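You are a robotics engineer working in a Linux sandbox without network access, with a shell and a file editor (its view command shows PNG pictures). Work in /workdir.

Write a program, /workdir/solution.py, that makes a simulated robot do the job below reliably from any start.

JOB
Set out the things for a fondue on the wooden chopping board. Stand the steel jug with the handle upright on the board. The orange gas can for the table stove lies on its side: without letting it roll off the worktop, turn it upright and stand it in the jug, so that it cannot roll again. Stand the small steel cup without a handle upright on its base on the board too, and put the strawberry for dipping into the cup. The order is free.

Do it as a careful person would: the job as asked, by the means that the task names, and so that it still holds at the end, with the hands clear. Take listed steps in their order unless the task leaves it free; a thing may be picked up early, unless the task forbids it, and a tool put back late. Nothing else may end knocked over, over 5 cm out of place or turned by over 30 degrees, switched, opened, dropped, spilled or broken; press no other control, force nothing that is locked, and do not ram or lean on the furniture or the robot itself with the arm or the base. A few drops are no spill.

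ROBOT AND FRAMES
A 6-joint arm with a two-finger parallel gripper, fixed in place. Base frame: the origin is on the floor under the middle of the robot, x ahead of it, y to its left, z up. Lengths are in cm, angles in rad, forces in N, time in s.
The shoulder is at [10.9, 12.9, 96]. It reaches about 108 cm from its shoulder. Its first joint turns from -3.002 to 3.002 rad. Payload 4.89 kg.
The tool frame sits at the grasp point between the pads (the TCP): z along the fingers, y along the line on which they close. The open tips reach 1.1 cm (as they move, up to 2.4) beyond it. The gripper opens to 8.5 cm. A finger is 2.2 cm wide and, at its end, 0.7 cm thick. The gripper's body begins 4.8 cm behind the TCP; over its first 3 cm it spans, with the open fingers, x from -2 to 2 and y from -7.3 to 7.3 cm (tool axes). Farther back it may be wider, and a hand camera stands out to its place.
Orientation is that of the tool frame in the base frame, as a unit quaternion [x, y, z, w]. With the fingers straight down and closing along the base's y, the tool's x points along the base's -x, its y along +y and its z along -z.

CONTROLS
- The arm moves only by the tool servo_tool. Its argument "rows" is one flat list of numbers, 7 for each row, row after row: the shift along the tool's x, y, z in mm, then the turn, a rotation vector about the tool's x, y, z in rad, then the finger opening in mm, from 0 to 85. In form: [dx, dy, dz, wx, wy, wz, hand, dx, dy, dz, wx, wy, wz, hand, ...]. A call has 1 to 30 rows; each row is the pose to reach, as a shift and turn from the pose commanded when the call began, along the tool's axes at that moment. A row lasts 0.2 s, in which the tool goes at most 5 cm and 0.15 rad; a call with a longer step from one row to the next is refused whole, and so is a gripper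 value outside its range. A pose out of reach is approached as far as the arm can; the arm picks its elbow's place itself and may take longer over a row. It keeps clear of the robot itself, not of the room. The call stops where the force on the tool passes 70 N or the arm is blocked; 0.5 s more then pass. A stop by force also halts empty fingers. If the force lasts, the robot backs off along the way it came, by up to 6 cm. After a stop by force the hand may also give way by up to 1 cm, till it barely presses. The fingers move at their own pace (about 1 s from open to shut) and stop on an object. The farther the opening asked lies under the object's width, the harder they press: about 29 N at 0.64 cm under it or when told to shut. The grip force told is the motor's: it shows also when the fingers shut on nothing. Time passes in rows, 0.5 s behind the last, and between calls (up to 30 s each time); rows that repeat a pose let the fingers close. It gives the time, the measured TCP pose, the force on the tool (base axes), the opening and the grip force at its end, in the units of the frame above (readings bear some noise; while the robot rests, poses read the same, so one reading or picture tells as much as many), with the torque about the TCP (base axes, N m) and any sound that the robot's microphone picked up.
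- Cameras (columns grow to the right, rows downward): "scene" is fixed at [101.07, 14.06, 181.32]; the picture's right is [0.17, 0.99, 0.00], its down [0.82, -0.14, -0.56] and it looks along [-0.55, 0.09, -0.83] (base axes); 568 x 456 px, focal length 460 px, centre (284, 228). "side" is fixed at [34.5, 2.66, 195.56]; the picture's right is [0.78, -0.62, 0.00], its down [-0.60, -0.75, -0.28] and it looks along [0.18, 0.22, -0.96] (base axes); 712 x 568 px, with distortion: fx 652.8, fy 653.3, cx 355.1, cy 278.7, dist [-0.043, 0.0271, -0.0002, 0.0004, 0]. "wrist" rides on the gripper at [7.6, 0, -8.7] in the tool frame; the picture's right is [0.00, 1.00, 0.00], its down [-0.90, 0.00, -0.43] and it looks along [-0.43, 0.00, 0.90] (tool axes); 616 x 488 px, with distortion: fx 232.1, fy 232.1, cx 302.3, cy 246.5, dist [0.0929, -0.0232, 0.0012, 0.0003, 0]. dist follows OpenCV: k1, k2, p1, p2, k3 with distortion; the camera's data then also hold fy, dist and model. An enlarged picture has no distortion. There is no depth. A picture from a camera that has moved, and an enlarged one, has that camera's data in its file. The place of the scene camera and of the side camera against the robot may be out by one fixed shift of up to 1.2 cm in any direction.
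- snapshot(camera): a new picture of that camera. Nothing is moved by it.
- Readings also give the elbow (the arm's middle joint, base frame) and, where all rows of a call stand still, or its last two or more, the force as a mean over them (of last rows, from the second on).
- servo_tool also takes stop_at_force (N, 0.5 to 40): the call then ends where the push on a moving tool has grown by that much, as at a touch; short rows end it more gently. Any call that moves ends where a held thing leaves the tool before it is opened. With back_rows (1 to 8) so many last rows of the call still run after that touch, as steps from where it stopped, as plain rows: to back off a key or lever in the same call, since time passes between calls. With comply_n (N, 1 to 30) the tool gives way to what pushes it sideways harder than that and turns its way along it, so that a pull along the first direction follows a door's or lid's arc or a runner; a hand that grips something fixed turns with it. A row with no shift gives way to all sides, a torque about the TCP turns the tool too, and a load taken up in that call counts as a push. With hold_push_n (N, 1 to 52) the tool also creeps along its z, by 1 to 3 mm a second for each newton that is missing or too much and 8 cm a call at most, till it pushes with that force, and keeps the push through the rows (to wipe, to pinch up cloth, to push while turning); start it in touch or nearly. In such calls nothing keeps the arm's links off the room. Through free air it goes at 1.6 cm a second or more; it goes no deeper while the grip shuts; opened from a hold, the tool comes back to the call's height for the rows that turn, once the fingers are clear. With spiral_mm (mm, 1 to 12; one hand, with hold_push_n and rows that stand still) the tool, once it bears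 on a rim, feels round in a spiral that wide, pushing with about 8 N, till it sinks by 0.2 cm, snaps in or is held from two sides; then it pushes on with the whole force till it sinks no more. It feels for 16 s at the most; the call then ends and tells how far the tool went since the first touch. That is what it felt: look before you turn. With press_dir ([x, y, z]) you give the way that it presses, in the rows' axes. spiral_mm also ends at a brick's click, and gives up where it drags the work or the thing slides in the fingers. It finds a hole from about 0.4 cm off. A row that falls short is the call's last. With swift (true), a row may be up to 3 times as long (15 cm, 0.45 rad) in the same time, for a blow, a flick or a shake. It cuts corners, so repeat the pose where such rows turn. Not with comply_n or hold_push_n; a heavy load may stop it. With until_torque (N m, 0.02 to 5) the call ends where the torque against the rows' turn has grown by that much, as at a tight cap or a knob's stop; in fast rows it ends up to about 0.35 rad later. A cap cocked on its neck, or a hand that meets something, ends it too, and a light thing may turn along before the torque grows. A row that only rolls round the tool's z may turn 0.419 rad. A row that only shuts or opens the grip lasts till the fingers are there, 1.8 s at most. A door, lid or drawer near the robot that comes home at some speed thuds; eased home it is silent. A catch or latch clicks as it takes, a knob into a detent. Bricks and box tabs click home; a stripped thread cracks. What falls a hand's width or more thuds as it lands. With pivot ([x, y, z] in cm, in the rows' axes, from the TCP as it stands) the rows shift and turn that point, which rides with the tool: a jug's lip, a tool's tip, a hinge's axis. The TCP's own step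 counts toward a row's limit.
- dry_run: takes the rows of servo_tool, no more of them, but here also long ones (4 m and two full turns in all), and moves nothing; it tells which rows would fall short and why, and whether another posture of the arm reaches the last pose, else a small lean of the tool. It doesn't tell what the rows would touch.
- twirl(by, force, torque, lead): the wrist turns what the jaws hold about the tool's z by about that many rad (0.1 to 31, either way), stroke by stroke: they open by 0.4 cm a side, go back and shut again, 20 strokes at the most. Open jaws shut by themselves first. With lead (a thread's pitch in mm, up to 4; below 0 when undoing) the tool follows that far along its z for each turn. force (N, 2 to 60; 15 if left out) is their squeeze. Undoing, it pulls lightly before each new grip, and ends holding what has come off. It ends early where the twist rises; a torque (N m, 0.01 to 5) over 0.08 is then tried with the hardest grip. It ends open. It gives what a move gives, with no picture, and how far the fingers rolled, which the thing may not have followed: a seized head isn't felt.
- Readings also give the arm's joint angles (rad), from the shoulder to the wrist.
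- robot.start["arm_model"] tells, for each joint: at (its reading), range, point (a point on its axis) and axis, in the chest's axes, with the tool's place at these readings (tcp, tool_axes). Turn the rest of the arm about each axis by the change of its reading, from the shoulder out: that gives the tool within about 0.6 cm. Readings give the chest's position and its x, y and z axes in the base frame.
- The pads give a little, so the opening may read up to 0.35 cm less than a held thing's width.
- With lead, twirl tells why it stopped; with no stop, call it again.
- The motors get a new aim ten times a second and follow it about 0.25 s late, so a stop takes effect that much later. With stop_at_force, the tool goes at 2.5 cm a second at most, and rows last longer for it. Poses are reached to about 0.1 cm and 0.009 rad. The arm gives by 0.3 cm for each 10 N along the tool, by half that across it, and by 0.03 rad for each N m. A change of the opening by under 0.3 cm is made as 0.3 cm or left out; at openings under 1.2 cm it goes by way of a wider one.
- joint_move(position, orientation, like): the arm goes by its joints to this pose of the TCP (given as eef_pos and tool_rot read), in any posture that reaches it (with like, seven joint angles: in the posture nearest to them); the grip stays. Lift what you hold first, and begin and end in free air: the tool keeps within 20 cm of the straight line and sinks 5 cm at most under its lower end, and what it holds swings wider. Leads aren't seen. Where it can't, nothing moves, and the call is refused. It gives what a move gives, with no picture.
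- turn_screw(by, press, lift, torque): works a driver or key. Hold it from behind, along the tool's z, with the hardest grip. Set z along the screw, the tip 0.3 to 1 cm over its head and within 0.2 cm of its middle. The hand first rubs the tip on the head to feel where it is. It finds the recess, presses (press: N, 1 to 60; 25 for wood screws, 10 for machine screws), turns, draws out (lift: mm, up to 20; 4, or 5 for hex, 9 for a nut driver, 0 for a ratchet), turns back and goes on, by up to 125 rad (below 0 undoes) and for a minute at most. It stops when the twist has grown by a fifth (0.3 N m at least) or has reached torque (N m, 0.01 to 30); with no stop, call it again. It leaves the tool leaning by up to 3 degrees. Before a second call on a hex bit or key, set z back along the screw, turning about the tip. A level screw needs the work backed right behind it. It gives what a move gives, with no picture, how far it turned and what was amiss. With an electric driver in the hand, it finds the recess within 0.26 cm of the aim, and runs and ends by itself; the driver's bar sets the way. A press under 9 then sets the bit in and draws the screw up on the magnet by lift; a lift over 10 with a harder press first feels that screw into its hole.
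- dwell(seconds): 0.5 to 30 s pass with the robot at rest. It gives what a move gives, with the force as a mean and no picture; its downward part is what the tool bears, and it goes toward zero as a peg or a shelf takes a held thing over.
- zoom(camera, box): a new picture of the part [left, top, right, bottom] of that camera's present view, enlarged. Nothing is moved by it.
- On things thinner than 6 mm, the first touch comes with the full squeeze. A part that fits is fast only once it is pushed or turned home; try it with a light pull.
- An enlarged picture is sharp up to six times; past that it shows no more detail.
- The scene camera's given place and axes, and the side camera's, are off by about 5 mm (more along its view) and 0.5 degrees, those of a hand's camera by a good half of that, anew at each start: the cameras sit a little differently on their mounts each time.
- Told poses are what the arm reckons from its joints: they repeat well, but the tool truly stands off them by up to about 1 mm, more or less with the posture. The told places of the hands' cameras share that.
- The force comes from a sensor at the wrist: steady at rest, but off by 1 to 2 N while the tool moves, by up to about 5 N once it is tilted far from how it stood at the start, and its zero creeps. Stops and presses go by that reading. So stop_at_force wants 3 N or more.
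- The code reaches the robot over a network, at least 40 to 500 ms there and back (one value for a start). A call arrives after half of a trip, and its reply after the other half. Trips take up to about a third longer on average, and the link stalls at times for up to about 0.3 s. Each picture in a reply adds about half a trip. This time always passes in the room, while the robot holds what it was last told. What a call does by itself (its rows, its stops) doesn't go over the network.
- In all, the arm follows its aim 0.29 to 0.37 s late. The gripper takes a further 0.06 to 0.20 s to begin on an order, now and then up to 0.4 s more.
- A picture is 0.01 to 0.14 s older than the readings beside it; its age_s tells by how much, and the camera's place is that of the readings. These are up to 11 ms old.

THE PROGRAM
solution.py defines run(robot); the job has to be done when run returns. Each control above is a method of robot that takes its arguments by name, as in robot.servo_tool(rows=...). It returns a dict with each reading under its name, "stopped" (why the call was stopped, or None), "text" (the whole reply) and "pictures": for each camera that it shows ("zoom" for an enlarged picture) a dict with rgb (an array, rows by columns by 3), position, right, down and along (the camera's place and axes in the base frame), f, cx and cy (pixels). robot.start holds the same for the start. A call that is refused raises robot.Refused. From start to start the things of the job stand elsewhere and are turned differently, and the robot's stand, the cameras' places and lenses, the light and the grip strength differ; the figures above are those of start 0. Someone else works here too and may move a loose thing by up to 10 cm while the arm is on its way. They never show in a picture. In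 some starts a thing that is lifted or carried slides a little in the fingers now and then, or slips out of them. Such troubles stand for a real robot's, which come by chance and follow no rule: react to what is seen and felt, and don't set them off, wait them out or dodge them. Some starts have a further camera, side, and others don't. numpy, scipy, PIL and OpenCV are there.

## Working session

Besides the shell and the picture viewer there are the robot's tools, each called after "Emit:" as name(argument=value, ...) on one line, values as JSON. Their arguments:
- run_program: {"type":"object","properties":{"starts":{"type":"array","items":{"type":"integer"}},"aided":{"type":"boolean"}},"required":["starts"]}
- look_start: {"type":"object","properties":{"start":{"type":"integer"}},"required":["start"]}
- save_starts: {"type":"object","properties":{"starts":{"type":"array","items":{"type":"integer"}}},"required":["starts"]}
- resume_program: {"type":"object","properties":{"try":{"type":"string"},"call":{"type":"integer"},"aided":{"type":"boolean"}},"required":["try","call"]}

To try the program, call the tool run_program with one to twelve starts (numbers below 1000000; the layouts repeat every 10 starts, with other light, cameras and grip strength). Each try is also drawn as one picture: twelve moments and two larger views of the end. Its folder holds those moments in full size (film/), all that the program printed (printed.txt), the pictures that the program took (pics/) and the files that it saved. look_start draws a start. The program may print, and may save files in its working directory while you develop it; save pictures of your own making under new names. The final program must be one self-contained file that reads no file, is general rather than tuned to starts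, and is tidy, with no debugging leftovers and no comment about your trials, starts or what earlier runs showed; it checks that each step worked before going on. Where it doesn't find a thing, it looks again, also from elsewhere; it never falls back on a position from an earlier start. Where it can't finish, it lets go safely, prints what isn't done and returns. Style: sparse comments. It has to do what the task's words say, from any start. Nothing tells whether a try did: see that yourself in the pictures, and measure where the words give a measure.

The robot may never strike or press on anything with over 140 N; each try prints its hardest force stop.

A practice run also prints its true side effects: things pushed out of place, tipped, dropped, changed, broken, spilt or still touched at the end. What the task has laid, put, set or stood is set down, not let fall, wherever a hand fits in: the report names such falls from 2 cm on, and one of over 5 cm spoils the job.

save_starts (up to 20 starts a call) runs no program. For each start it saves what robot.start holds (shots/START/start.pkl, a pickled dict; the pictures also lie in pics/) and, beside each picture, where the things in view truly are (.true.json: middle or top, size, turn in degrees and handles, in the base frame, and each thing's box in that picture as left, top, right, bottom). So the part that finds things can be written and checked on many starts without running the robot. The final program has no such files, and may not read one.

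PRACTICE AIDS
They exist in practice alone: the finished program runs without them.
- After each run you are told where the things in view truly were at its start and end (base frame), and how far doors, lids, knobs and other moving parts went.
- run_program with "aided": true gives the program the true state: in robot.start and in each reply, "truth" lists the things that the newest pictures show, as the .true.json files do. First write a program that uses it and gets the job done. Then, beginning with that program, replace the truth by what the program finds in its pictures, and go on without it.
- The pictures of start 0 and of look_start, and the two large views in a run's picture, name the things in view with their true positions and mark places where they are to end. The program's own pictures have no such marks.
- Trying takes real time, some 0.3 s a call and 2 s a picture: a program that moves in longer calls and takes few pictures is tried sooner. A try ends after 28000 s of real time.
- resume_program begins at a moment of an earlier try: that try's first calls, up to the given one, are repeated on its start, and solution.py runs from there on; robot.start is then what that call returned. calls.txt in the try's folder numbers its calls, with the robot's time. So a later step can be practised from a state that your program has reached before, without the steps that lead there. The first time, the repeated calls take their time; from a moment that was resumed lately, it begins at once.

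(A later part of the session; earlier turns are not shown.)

View /workdir/v/side0.png

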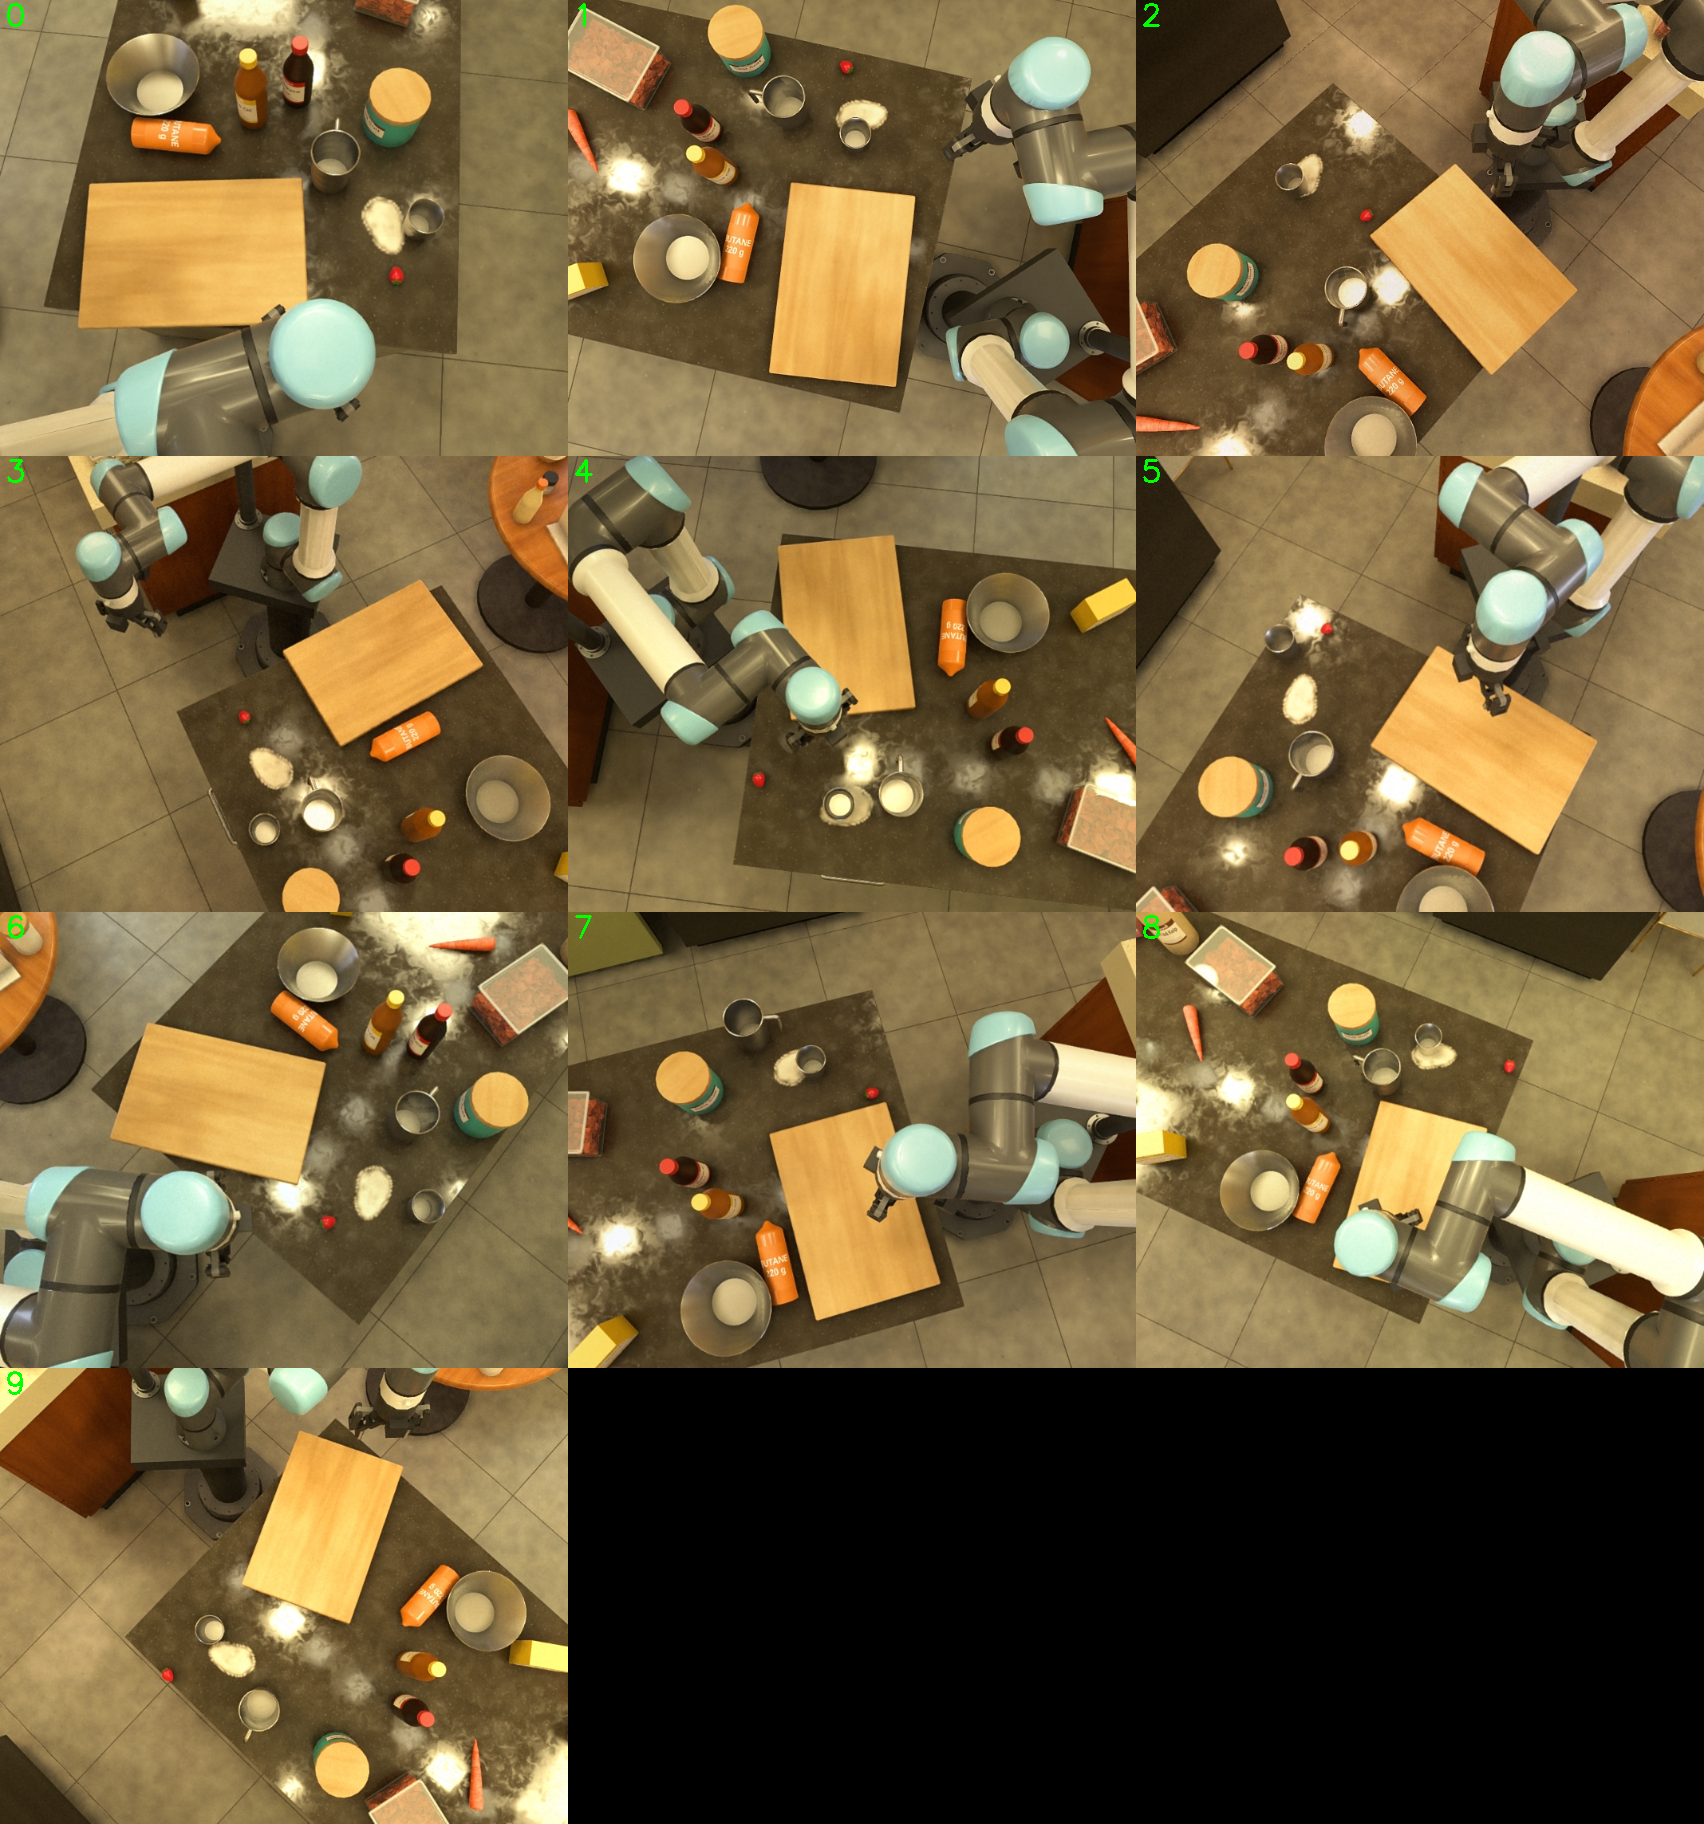

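View /workdir/v/wrist0.png

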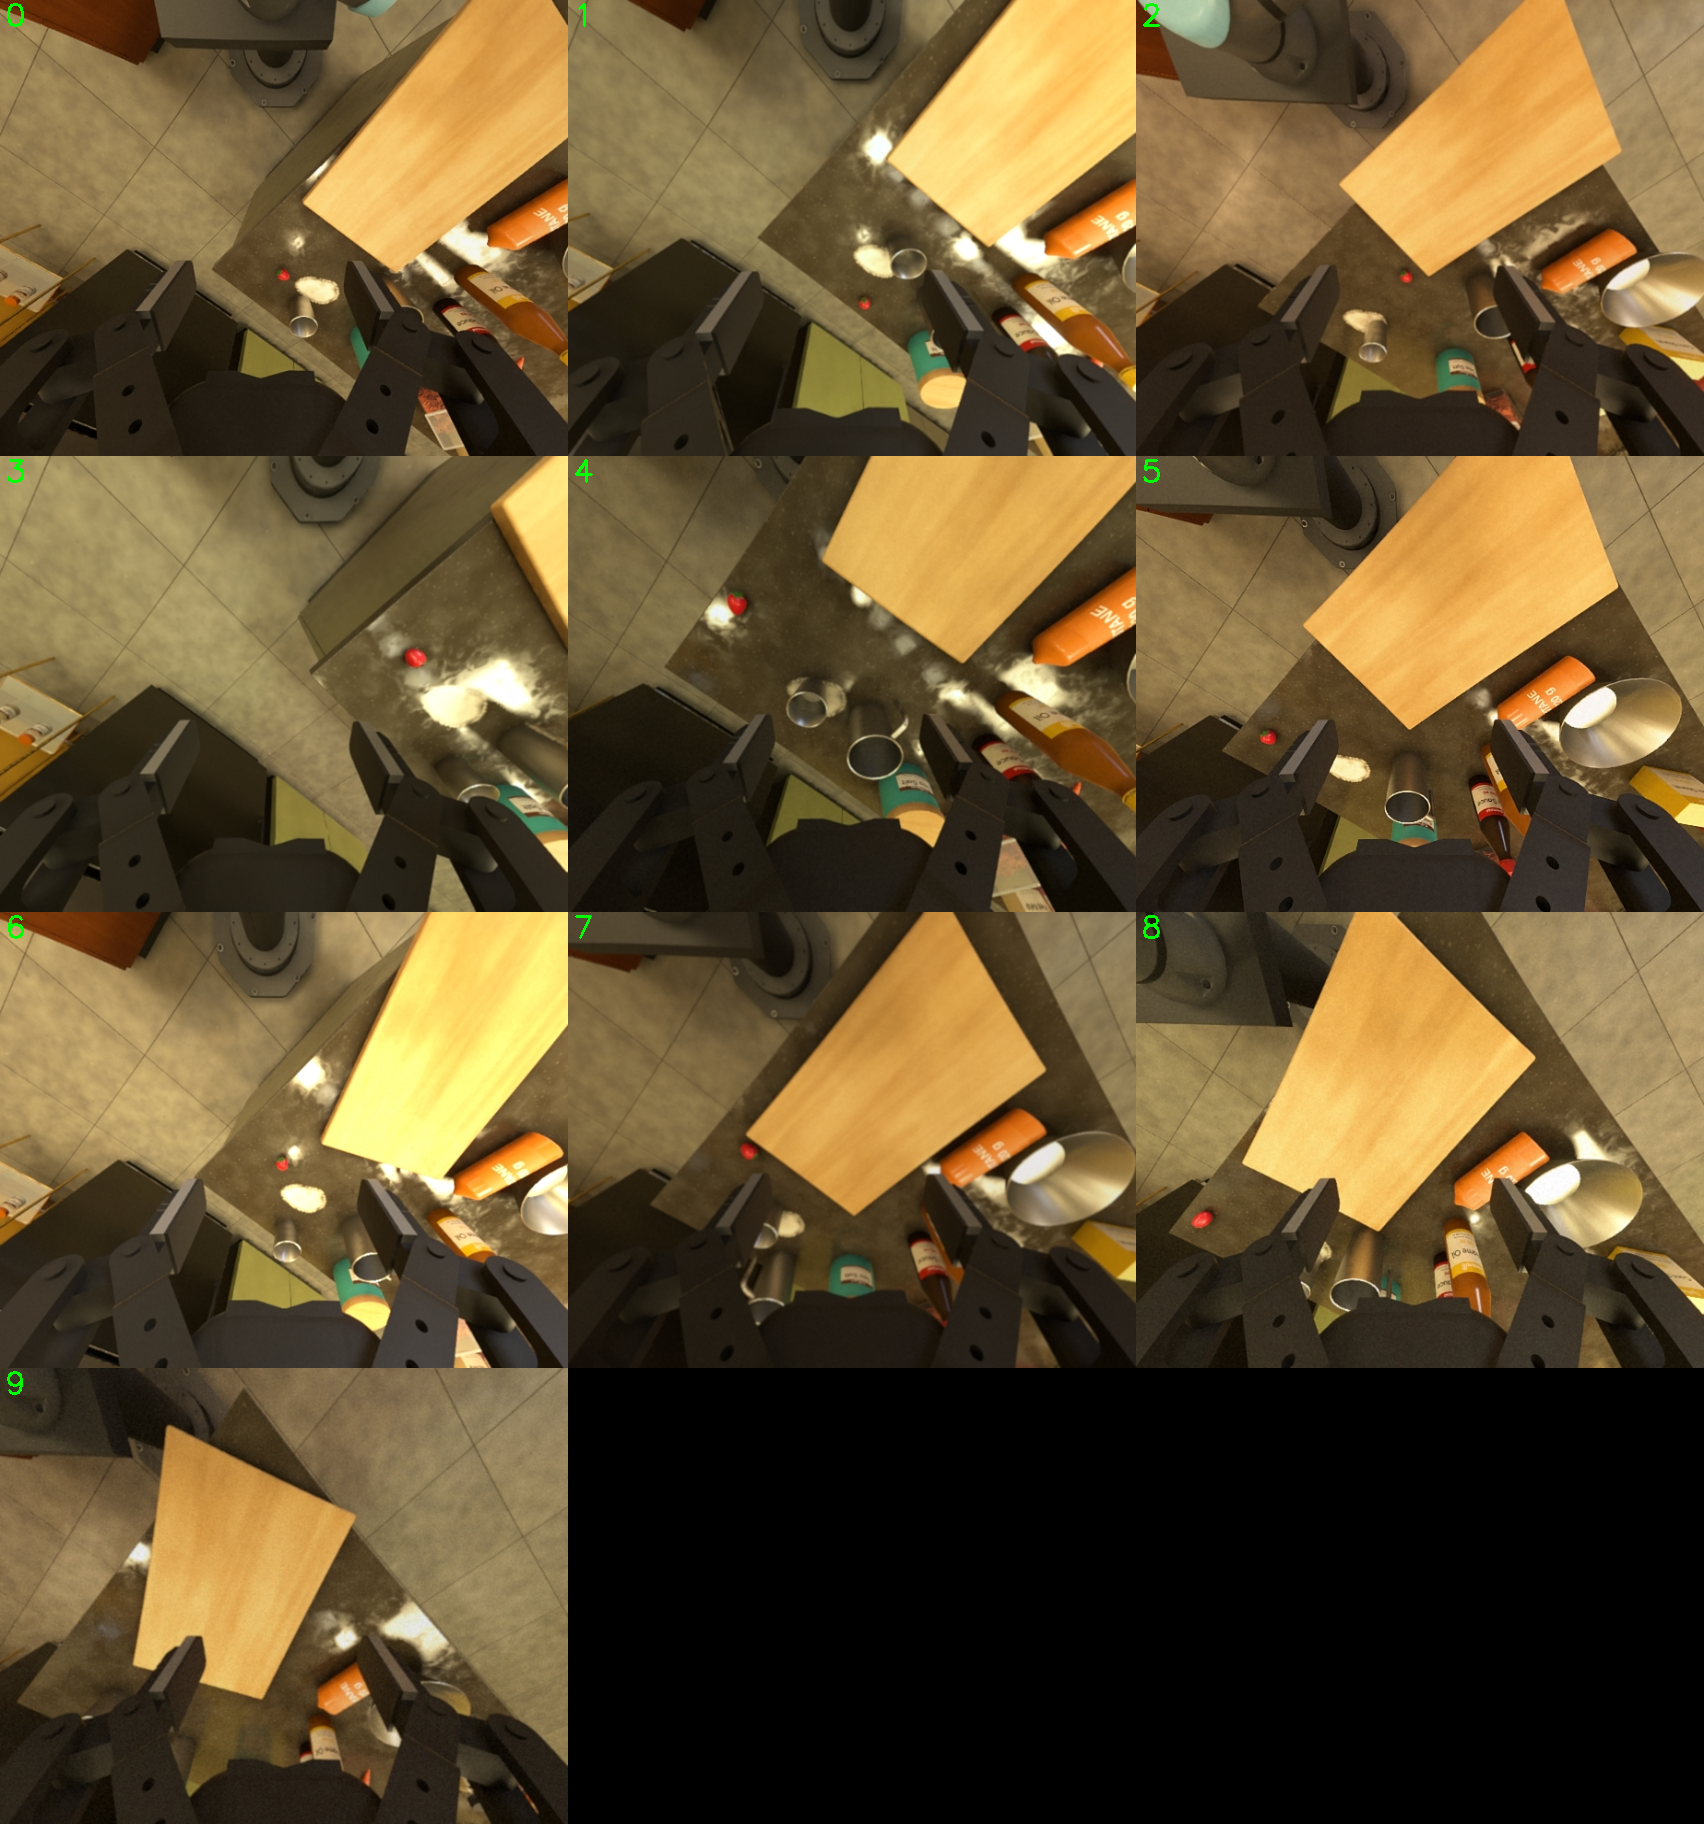

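```bash
mkdir -p /workdir/dev && cd /workdir && cat > dev/base.py <<'EOF'
import pickle, time
import numpy as np, cv2
from scipy.spatial.transform import Rotation as Rot

def unit(v):
    v=np.asarray(v,float); return v/np.linalg.norm(v)
def down(yaw):
    x=np.array([np.cos(yaw),np.sin(yaw),0.]); z=np.array([0,0,-1.])
    return np.column_stack([x,np.cross(z,x),z])
class Arm:
    def __init__(s,robot):
        s.r=robot; s.take(robot.start); s.hand=85.; s.n=0
    def take(s,o):
        s.o=o
        if 'eef_pos' in o:
            s.p=np.array(o['eef_pos'],float); s.R=Rot.from_quat(o['tool_rot']).as_matrix()
        return o
    def move(s,p=None,R=None,hand=None,step=4.,turn=.13,hold=1,**kw):
        p=s.p if p is None else np.array(p,float); R=s.R if R is None else R
        if hand is not None: s.hand=hand
        while True:
            d=s.R.T@(p-s.p); w=Rot.from_matrix(s.R.T@R).as_rotvec()
            n=max(1,int(np.ceil(max(np.linalg.norm(d)/step,np.linalg.norm(w)/turn))))
            m=min(n,30-hold)
            rows=[[*(d*10*k/n),*(w*k/n),s.hand] for k in range(1,m+1)]
            rows+=[rows[-1]]*hold
            o=s.take(s.r.servo_tool(rows=[float(v) for r in rows for v in r],**kw))
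            if m==n or o['stopped']: return o
    def save(s,name,o):
        pickle.dump(o,open(name+'.pkl','wb'))
def proj(c,P):
    d=np.asarray(P,float)-c['position']; z=d@c['along']; x=d@c['right']/z; y=d@c['down']/z
    if 'dist' in c:
        k1,k2,p1,p2,k3=c['dist']; r=x*x+y*y; g=1+r*(k1+r*(k2+r*k3))
        x,y=x*g+2*p1*x*y+p2*(r+2*x*x),y*g+p1*(r+2*y*y)+2*p2*x*y
    return np.stack([c['cx']+c['f']*x,c['cy']+c.get('fy',c['f'])*y],-1)
def zoom_at(robot,cam,c,P,half):
    u,v=proj(c,P); h=half*c['f']/np.linalg.norm(np.array(P)-c['position'])
    H,W=c['rgb'].shape[:2]
    return robot.zoom(camera=cam,box=[int(max(0,u-h)),int(max(0,v-h)),int(min(W,u+h)),int(min(H,v+h))])
EOF
cat > dev/e1.py <<'EOF'
def run(robot):
    a=Arm(robot); S=robot.start['pictures']
    T={t['name']:t for t in (robot.start['truth']['things'] if isinstance(robot.start['truth'],dict) else robot.start['truth'])}
    print(list(T))
    t=time.time()
    for i,n in enumerate(['steel jug','steel cup','butane cartridge','strawberry']):
        o=zoom_at(robot,'scene',S['scene'],T[n]['centre'],[10,7,12,4][i]); a.save('z%d'%i,o)
        print(o['text'],{k:v for k,v in o['pictures']['zoom'].items() if k!='rgb'},o['pictures']['zoom']['rgb'].shape,time.time()-t)
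    al=S['scene']['along']; yaw=np.arctan2(al[1],al[0])
    o=a.move([52,10,112],down(yaw)); print(o['text'],list(o['pictures']),time.time()-t)
    for h in (85,64,30,0):
        o=a.move(hand=h,hold=0); print(o['text'])
        a.save('g%d'%h,zoom_at(robot,'scene',S['scene'],a.p+[0,0,7],12))
        a.save('w%d'%h,robot.snapshot(camera='wrist'))
    a.move(R=down(yaw+np.pi/2),hand=85)
    a.save('gs',zoom_at(robot,'scene',S['scene'],a.p+[0,0,10],16))
    a.move([52,10,125])
    for i,n in enumerate(['steel jug','steel cup','butane cartridge','strawberry']):
        c=np.array(T[n]['centre'])
        a.move([c[0],c[1],125],down(np.pi))
        a.save('h%d'%i,robot.snapshot(camera='wrist'))
        a.move([c[0],c[1],[113,108,115,102][i]])
        o=robot.snapshot(camera='wrist'); a.save('l%d'%i,o)
        a.save('lz%d'%i,zoom_at(robot,'wrist',o['pictures']['wrist'],c,[11,8,14,4][i]))
        a.move([c[0],c[1],125])
    print(a.o['text'],time.time()-t)
EOF
cat dev/base.py dev/e1.py > solution.py
```

```text
(no output)
```

Emit:
run_program(starts=[4], aided=true)

```text
start 4: the program ran to its end; ended at 39 s after 44 calls; force stops 0; side effects: none; picture: runs/002_start4/film.png
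truly, at the start (base frame, cm): steel jug middle [71.6, 21.6, 96.5], turned 141.0 degrees; chopping board top [33.0, 36.4, 92.9], turned -33.0 degrees; butane cartridge middle [52.9, 54.6, 93.7], turned 45.0 degrees; jug top [73.2, 20.3, 90.9], turned 141.0 degrees; steel cup middle [66.4, 8.6, 94.4], turned 126.0 degrees; strawberry middle [50.1, -2.8, 91.5], turned -125.0 degrees; chopping board middle [33.0, 36.4, 91.7], turned -33.0 degrees; sesame oil bottle middle [69.3, 49.5, 102.0], turned -106.0 degrees
truly, at the end (base frame, cm): steel jug middle [71.6, 21.6, 96.5], turned 141.0 degrees; chopping board top [33.0, 36.4, 92.9], turned -33.0 degrees; butane cartridge middle [52.9, 54.6, 93.7], turned 45.0 degrees; jug top [73.2, 20.3, 90.9], turned 141.0 degrees; steel cup middle [66.4, 8.6, 94.4], turned 126.0 degrees; strawberry middle [50.1, -2.8, 91.5], turned -125.0 degrees
truly, parts that move: top island spatula drawer slides from 0 (shut) to 610 (open) mm: 0 at the start, 0 to 0 on the way, 0 at the end
1.016]
elbow: [2.2, 0.99, 138.29]
joints allow a turn about the tool's z of: [1.92, -4.014]
chest position: [0.01, -0.01, 96.02]
chest axes: [[1.0, 0.0, 0.0], [0.0, 1.0, 0.0], [0.0, 0.0, 1.0]] [] 8.814724206924438
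time: 3.8
eef_pos: [52.0, 9.98, 112.03]
tool_rot: [0.519, 0.855, -0.001, -0.002]
wrist_force: [-0.2, -0.4, -0.1]
mean force: [-0.03, -0.3, -0.06]
ft_torque: [0.07, -0.02, -0.02]
opening: 8.51
gripper_force: 0.1
joint angles: [-0.075, -0.093, 0.0, 1.714, 1.618, 1.569, 1.014]
elbow: [2.2, 0.99, 138.29]
joints allow a turn about the tool's z of: [1.92, -4.014]
chest position: [0.01, -0.01, 96.02]
chest axes: [[1.0, 0.0, 0.0], [0.0, 1.0, 0.0], [0.0, 0.0, 1.0]]
time: 5.2
eef_pos: [52.0, 9.98, 112.03]
tool_rot: [0.519, 0.855, -0.001, -0.002]
wrist_force: [0.0, -0.4, -0.1]
mean force: [-0.04, -0.27, -0.09]
ft_torque: [0.07, 0.0, -0.02]
opening: 6.43
gripper_force: 0.1
joint angles: [-0.075, -0.093, 0.0, 1.714, 1.618, 1.569, 1.014]
elbow: [2.2, 0.99, 138.29]
joints allow a turn about the tool's z of: [1.92, -4.014]
chest position: [0.01, -0.01, 96.02]
chest axes: [[1.0, 0.0, 0.0], [0.0, 1.0, 0.0], [0.0, 0.0, 1.0]]
time: 6.8
eef_pos: [52.0, 9.98, 112.03]
tool_rot: [0.519, 0.855, -0.001, -0.002]
wrist_force: [0.2, -0.2, 0.1]
mean force: [-0.01, -0.28, -0.09]
ft_torque: [0.05, 0.04, -0.02]
opening: 3.04
gripper_force: 0.1
joint angles: [-0.075, -0.093, 0.0, 1.714, 1.618, 1.569, 1.014]
elbow: [2.2, 0.99, 138.29]
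joints allow a turn about the tool's z of: [1.92, -4.014]
chest position: [0.01, -0.01, 96.02]
chest axes: [[1.0, 0.0, 0.0], [0.0, 1.0, 0.0], [0.0, 0.0, 1.0]]
time: 8.4
eef_pos: [52.0, 9.98, 112.03]
tool_rot: [0.519, 0.855, -0.001, -0.002]
wrist_force: [-0.2, -0.3, -0.2]
mean force: [-0.01, -0.26, -0.12]
ft_torque: [0.05, -0.02, -0.03]
opening: 0.0
gripper_force: 25.5
joint angles: [-0.075, -0.093, 0.0, 1.714, 1.618, 1.569, 1.014]
elbow: [2.2, 0.99, 138.29]
joints allow a turn about the tool's z of: [1.92, -4.014]
chest position: [0.01, -0.01, 96.02]
chest axes: [[1.0, 0.0, 0.0], [0.0, 1.0, 0.0], [0.0, 0.0, 1.0]]
time: 39.2
eef_pos: [50.02, -2.81, 124.98]
tool_rot: [-0.001, 1.0, -0.002, -0.002]
wrist_force: [0.1, -0.4, -0.6]
ft_torque: [0.04, 0.05, 0.0]
opening: 8.51
gripper_force: 0.0
joint angles: [-0.37, -0.129, 0.0, 1.414, 1.283, 1.576, -0.372]
elbow: [1.09, 2.61, 138.1]
joints allow a turn about the tool's z of: [3.316, -2.618]
chest position: [0.01, -0.01, 96.02]
chest axes: [[1.0, 0.0, 0.0], [0.0, 1.0, 0.0], [0.0, 0.0, 1.0]] 93.93967580795288
```

```bash
cd /workdir; ls runs/002_start4 runs/002_start4/pics | head -70 | tr '\n' ' '; head -c 1500 runs/002_start4/printed.txt; cat > dev/sheet.py <<'EOF'
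import sys,pickle,cv2,numpy as np
def sheet(ims,out,cols=3,w=568,h=456):
    o=[]
    for im in ims:
        s=min(w/im.shape[1],h/im.shape[0]); im=cv2.resize(im,None,fx=s,fy=s,interpolation=cv2.INTER_AREA if s<1 else cv2.INTER_CUBIC)
        c=np.zeros((h,w,3),np.uint8); c[:im.shape[0],:im.shape[1]]=im[:h,:w]; o.append(c)
    while len(o)%cols: o.append(np.zeros((h,w,3),np.uint8))
    cv2.imwrite(out,np.vstack([np.hstack(o[i:i+cols]) for i in range(0,len(o),cols)]))
def pic(f):
    return list(pickle.load(open(f,'rb'))['pictures'].values())[0]
if __name__=='__main__':
    out,cols,w,h=sys.argv[1],int(sys.argv[2]),int(sys.argv[3]),int(sys.argv[4])
    sheet([pic(f)['rgb'][...,::-1].copy() if f.endswith('pkl') else cv2.imread(f) for f in sys.argv[5:]],out,cols,w,h)
EOF
cd runs/002_start4; python3 ../../dev/sheet.py ../../v/a.png 3 500 500 z0.pkl z1.pkl z2.pkl z3.pkl g85.pkl g64.pkl g30.pkl g0.pkl gs.pkl;  python3 ../../dev/sheet.py ../../v/b.png 4 460 380 h?.pkl l?.pkl lz?.pkl
```

```text
runs/002_start4: calls.txt film film.png g0.pkl g30.pkl g64.pkl g85.pkl gs.pkl h0.pkl h1.pkl h2.pkl h3.pkl l0.pkl l1.pkl l2.pkl l3.pkl lz0.pkl lz1.pkl lz2.pkl lz3.pkl pics printed.txt solution.py w0.pkl w30.pkl w64.pkl w85.pkl z0.pkl z1.pkl z2.pkl z3.pkl  runs/002_start4/pics: 000_scene.json 000_scene.png 000_side.json 000_side.png 000_wrist.json 000_wrist.png 001_zoom.json 001_zoom.png 002_zoom.json 002_zoom.png 003_zoom.json 003_zoom.png 004_zoom.json 004_zoom.png 007_zoom.json 007_zoom.png 008_wrist.json 008_wrist.png 011_zoom.json 011_zoom.png 012_wrist.json 012_wrist.png 014_zoom.json 014_zoom.png 015_wrist.json 015_wrist.png 017_zoom.json 017_zoom.png 018_wrist.json 018_wrist.png 021_zoom.json 021_zoom.png 024_wrist.json 024_wrist.png 027_wrist.json 027_wrist.png ['steel jug', 'chopping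 board', 'butane cartridge', 'jug', 'steel cup', 'strawberry', 'sesame oil bottle']
3.59 times; it has an f, cx and cy of its own {'position': array([ 78.18, -32.87, 162.97]), 'right': array([0.8872, 0.4613, 0.    ]), 'down': array([ 0.3105, -0.5971, -0.7397]), 'along': array([-0.3412,  0.6563, -0.673 ]), 'f': 1964.2, 'cx': -173.8, 'cy': -118.5, 'age_s': 0.109} (456, 568, 3) 1.4001209735870361
4.85 times; it has an f, cx and cy of its own {'position': array([ 78.18, -32.87, 162.97]), 'right': array([0.8872, 0.4613, 0.    ]), 'down': array([ 0.3105, -0.5971, -0.7397]), 'along': array([-0.3412,  0.6563, -0.673 ]), 'f': 2653.7, 'cx': -11.9, 'cy': -533.6, 'age_s': 0.132} (456, 568, 3) 2.3266451358795166
3.97 times; it has an f, cx and cy of its own {'position': array([ 78.18, -32.87, 162.97]), 'right': array([0.8872, 0.4613, 0.    ]), 'down': array([ 0.3105, -0.5971, -0.7397]), 'along': array([-0.3412,  0.6563, -0.673 ]), 'f': 2169.1, 'cx': -59.0, 'cy': 400.5, 'age_s': 0.112} (456, 568, 3) 3.3632068634033203
8.60 times; it has an f, cx and cy of its own {'position': array([ 78.18, -32.87, 162.97]), 'right': array([0.8872, 0.4613, 0.    ]), 'down': array([ 0.3105, -0.5971, -0.7397]), 'along': array([-0.3412,  0.6563, -0.673 ]), 'f': 4706.6, 'cx': 959.4, 'cy': -1359.4, 'age_s': 0.135} (456, 568, 3) 4.241334915161133
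time: 3.0
eef_pos: [52.01, 9.97, 112.02]
tool_rot: [0.519, 0.855, 0.0, -0.003]
wrist_force: [-0.1, -0.4, 0.1]
ft_torque: [0.06, 0.0, -0.02]
openi
```

View /workdir/v/a.png

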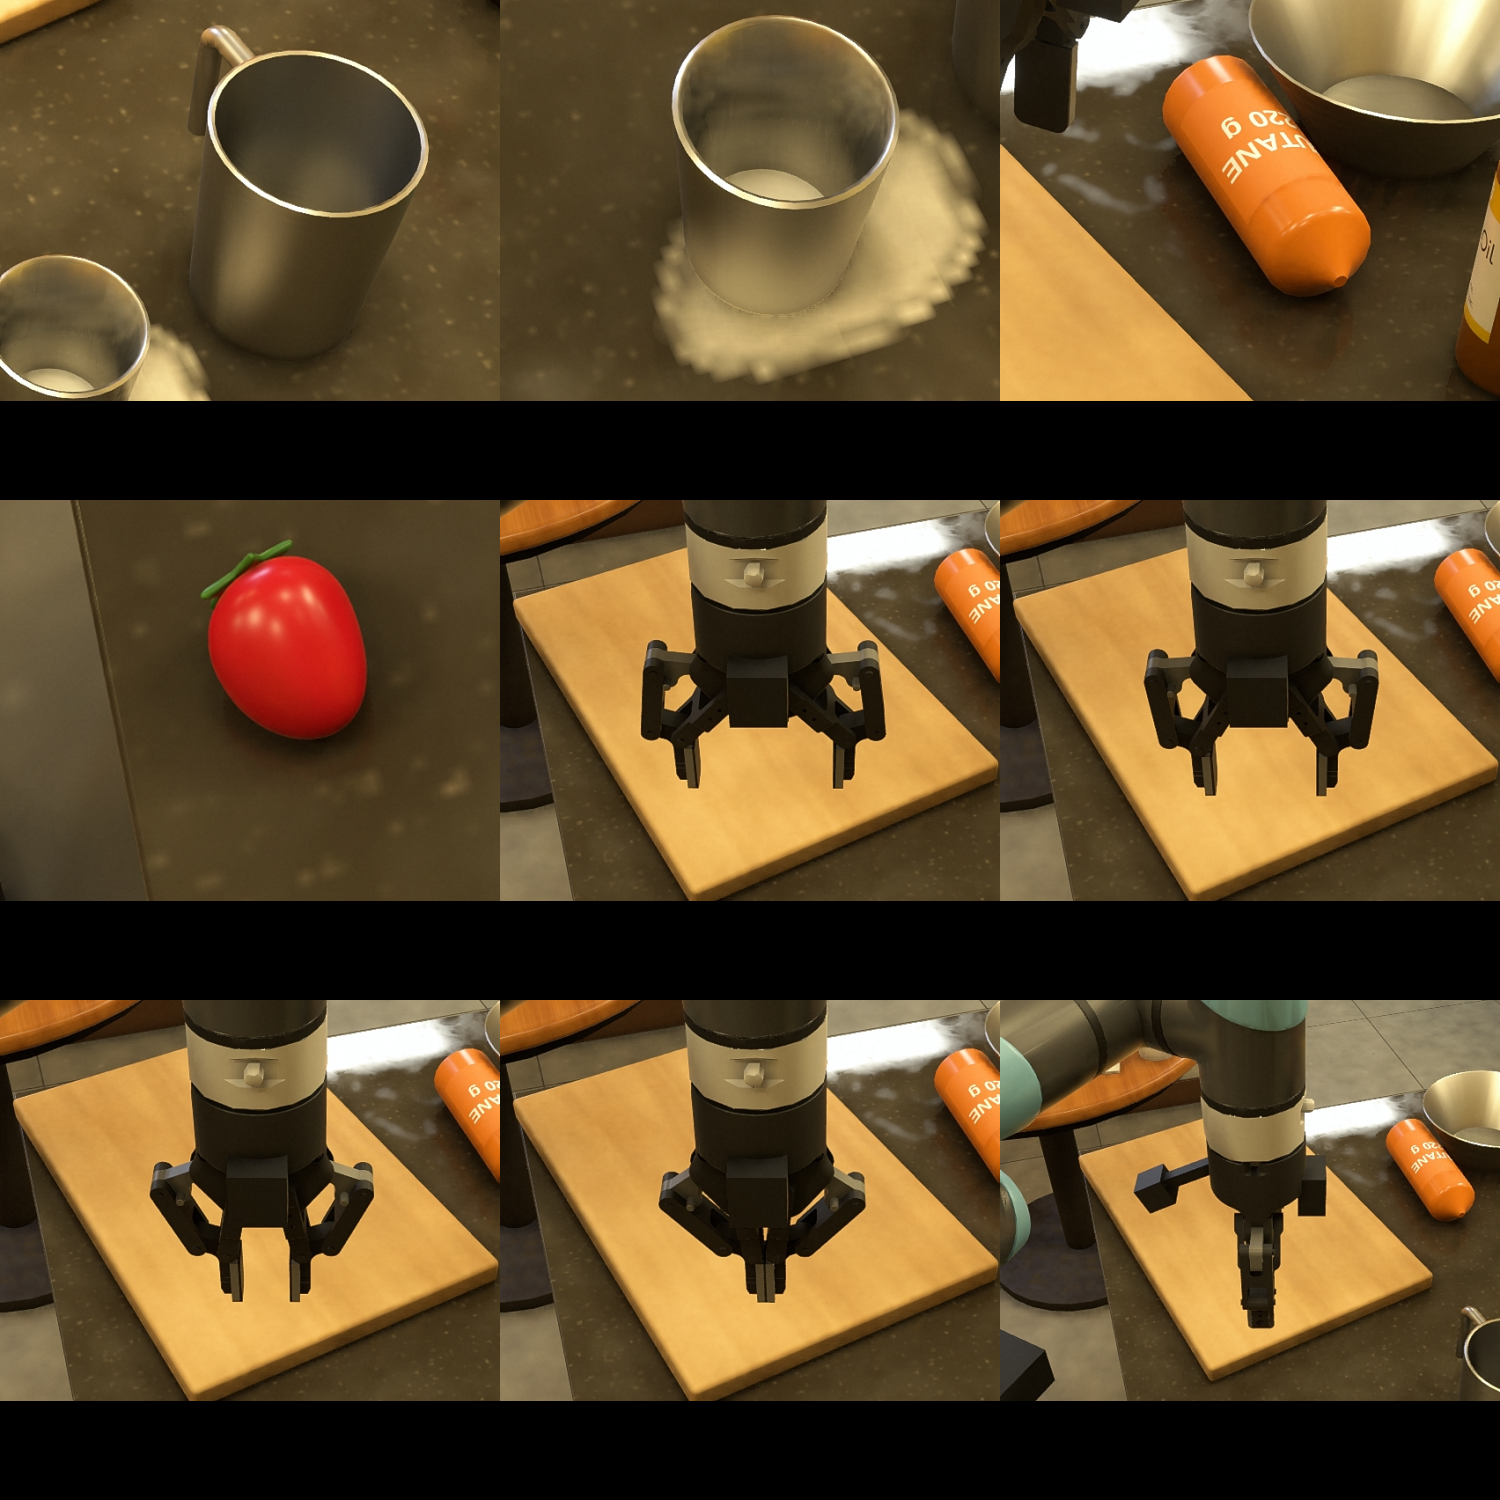

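View /workdir/v/b.png

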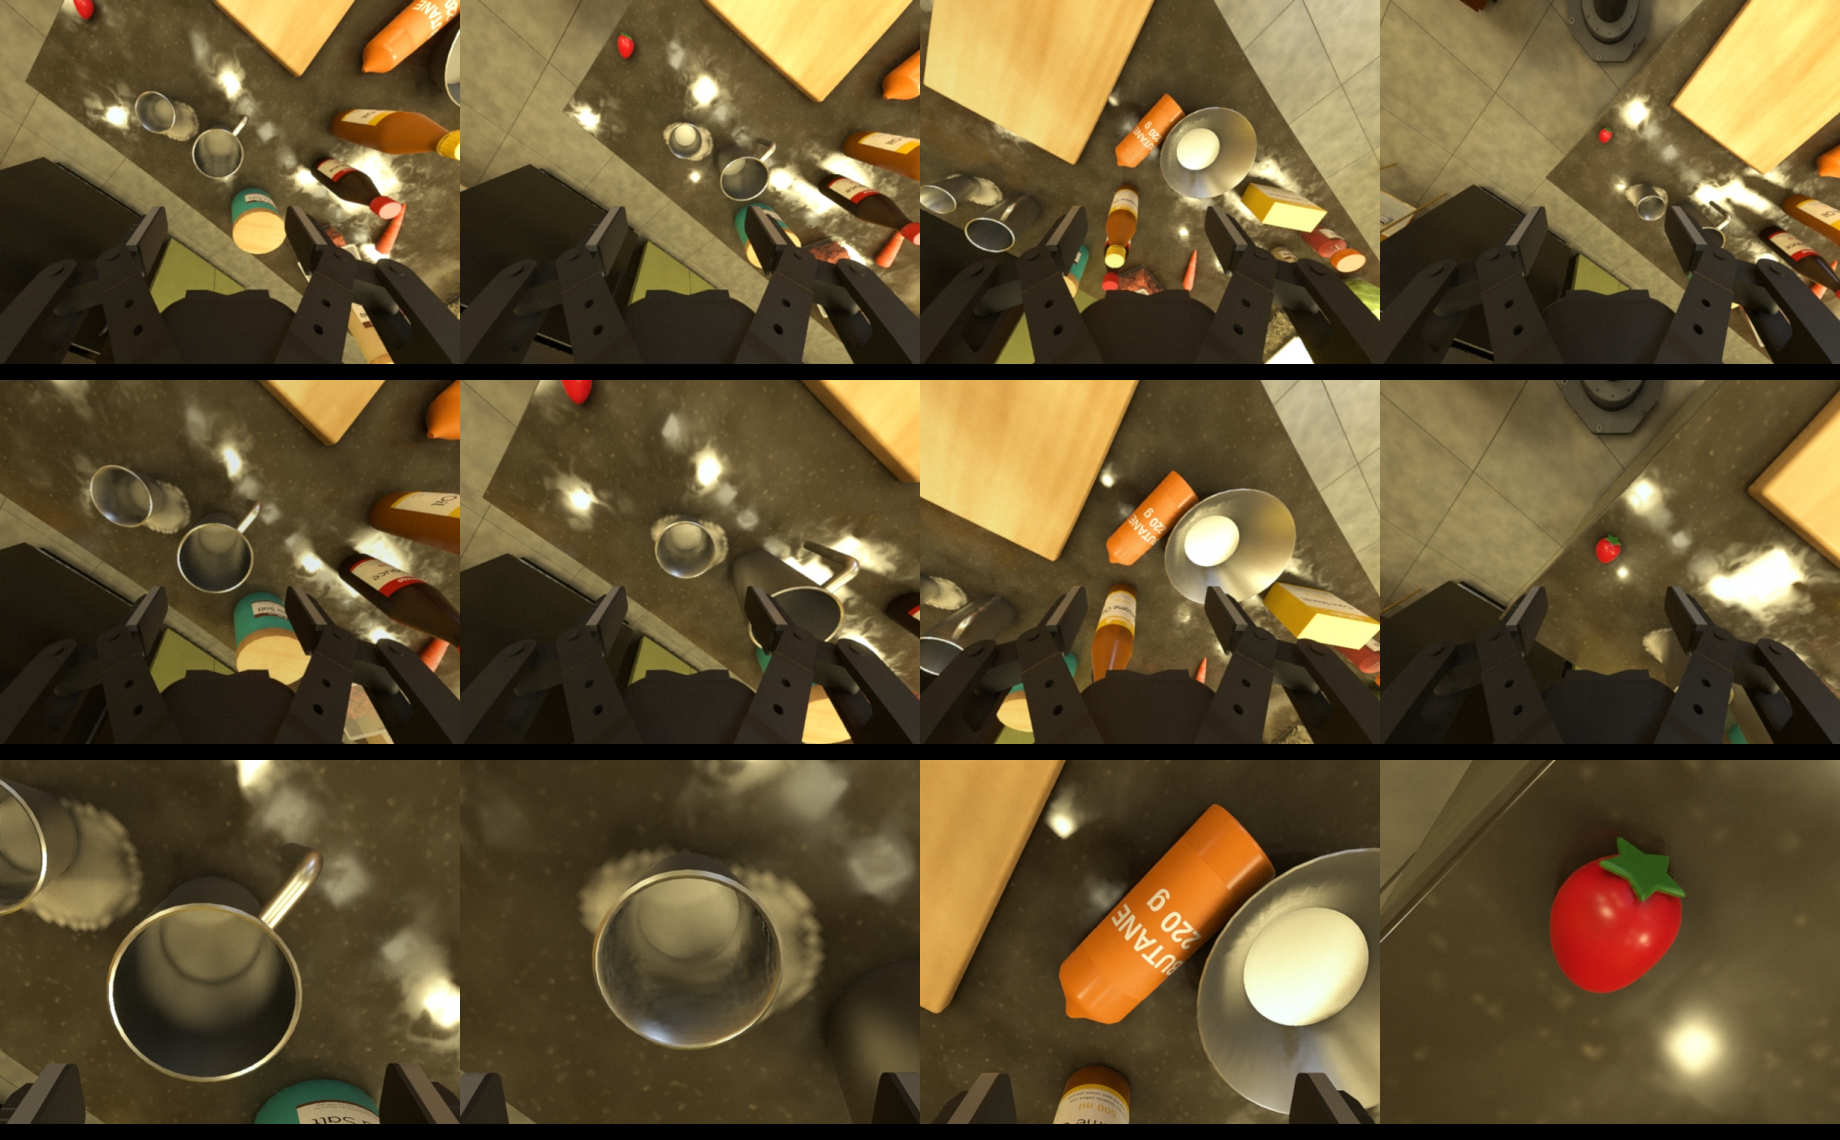

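```bash
cd /workdir/runs/002_start4; cat > ../../dev/rect.py <<'EOF'
import sys; sys.path.insert(0,'/workdir/dev')
from base import *; from sheet import *
def rect(c,O,U,V,ur,vr,s=30,gain=1.,grid=True):
    u=np.arange(ur[0],ur[1],1/s); v=np.arange(vr[0],vr[1],1/s)
    P=np.array(O,float)+u[None,:,None]*np.array(U,float)+v[:,None,None]*np.array(V,float)
    m=proj(c,P).astype(np.float32)-0.5
    im=cv2.remap(c['rgb'][...,::-1].copy(),m[...,0],m[...,1],cv2.INTER_LINEAR)
    im=(255*(im/255.)**(1/gain)).astype(np.uint8)
    if grid:
      o=im.copy()
      for k in range(int(np.ceil(ur[0])),int(ur[1])+1):
        x=int((k-ur[0])*s); cv2.line(o,(x,0),(x,im.shape[0]),(255,255,0) if k else (0,0,255),1); 
        if k%2==0: cv2.putText(im,str(k),(x+2,12),0,.4,(0,255,0),1);cv2.putText(o,str(k),(x+2,12),0,.4,(0,255,0),1)
      for k in range(int(np.ceil(vr[0])),int(vr[1])+1):
        y=int((k-vr[0])*s); cv2.line(o,(0,y),(im.shape[1],y),(255,255,0) if k else (0,0,255),1)
        if k%2==0: cv2.putText(im,str(k),(2,y-2),0,.4,(0,255,0),1);cv2.putText(o,str(k),(2,y-2),0,.4,(0,255,0),1)
      im=cv2.addWeighted(im,.7,o,.3,0)
    return im
EOF
python3 - <<'EOF'
import sys; sys.path.insert(0,'/workdir/dev')
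from rect import *
R=Rot.from_quat([0.519, 0.855, -0.001, -0.002]).as_matrix(); p=np.array([52.0, 9.98, 112.03])
ims=[rect(pic(f'g{h}.pkl'),p-1.1*R[:,0],R[:,1],R[:,2],(-9,9),(-13,4),gain=2) for h in (85,64,30,0)]
ims.append(rect(pic('gs.pkl'),p-1.5*R[:,0],R[:,1],R[:,2],(-13,13),(-21,4),s=20,gain=2))
a=np.array([.7071,-.7071,0]); b=np.array([.7071,.7071,0])
ims.append(rect(pic('lz2.pkl'),[52.9,54.6,93.7],a,b,(-11,11),(-7,7),s=24))
sheet(ims,'/workdir/v/a.png',3,540,510)
EOF
```

```text
(no output)
```

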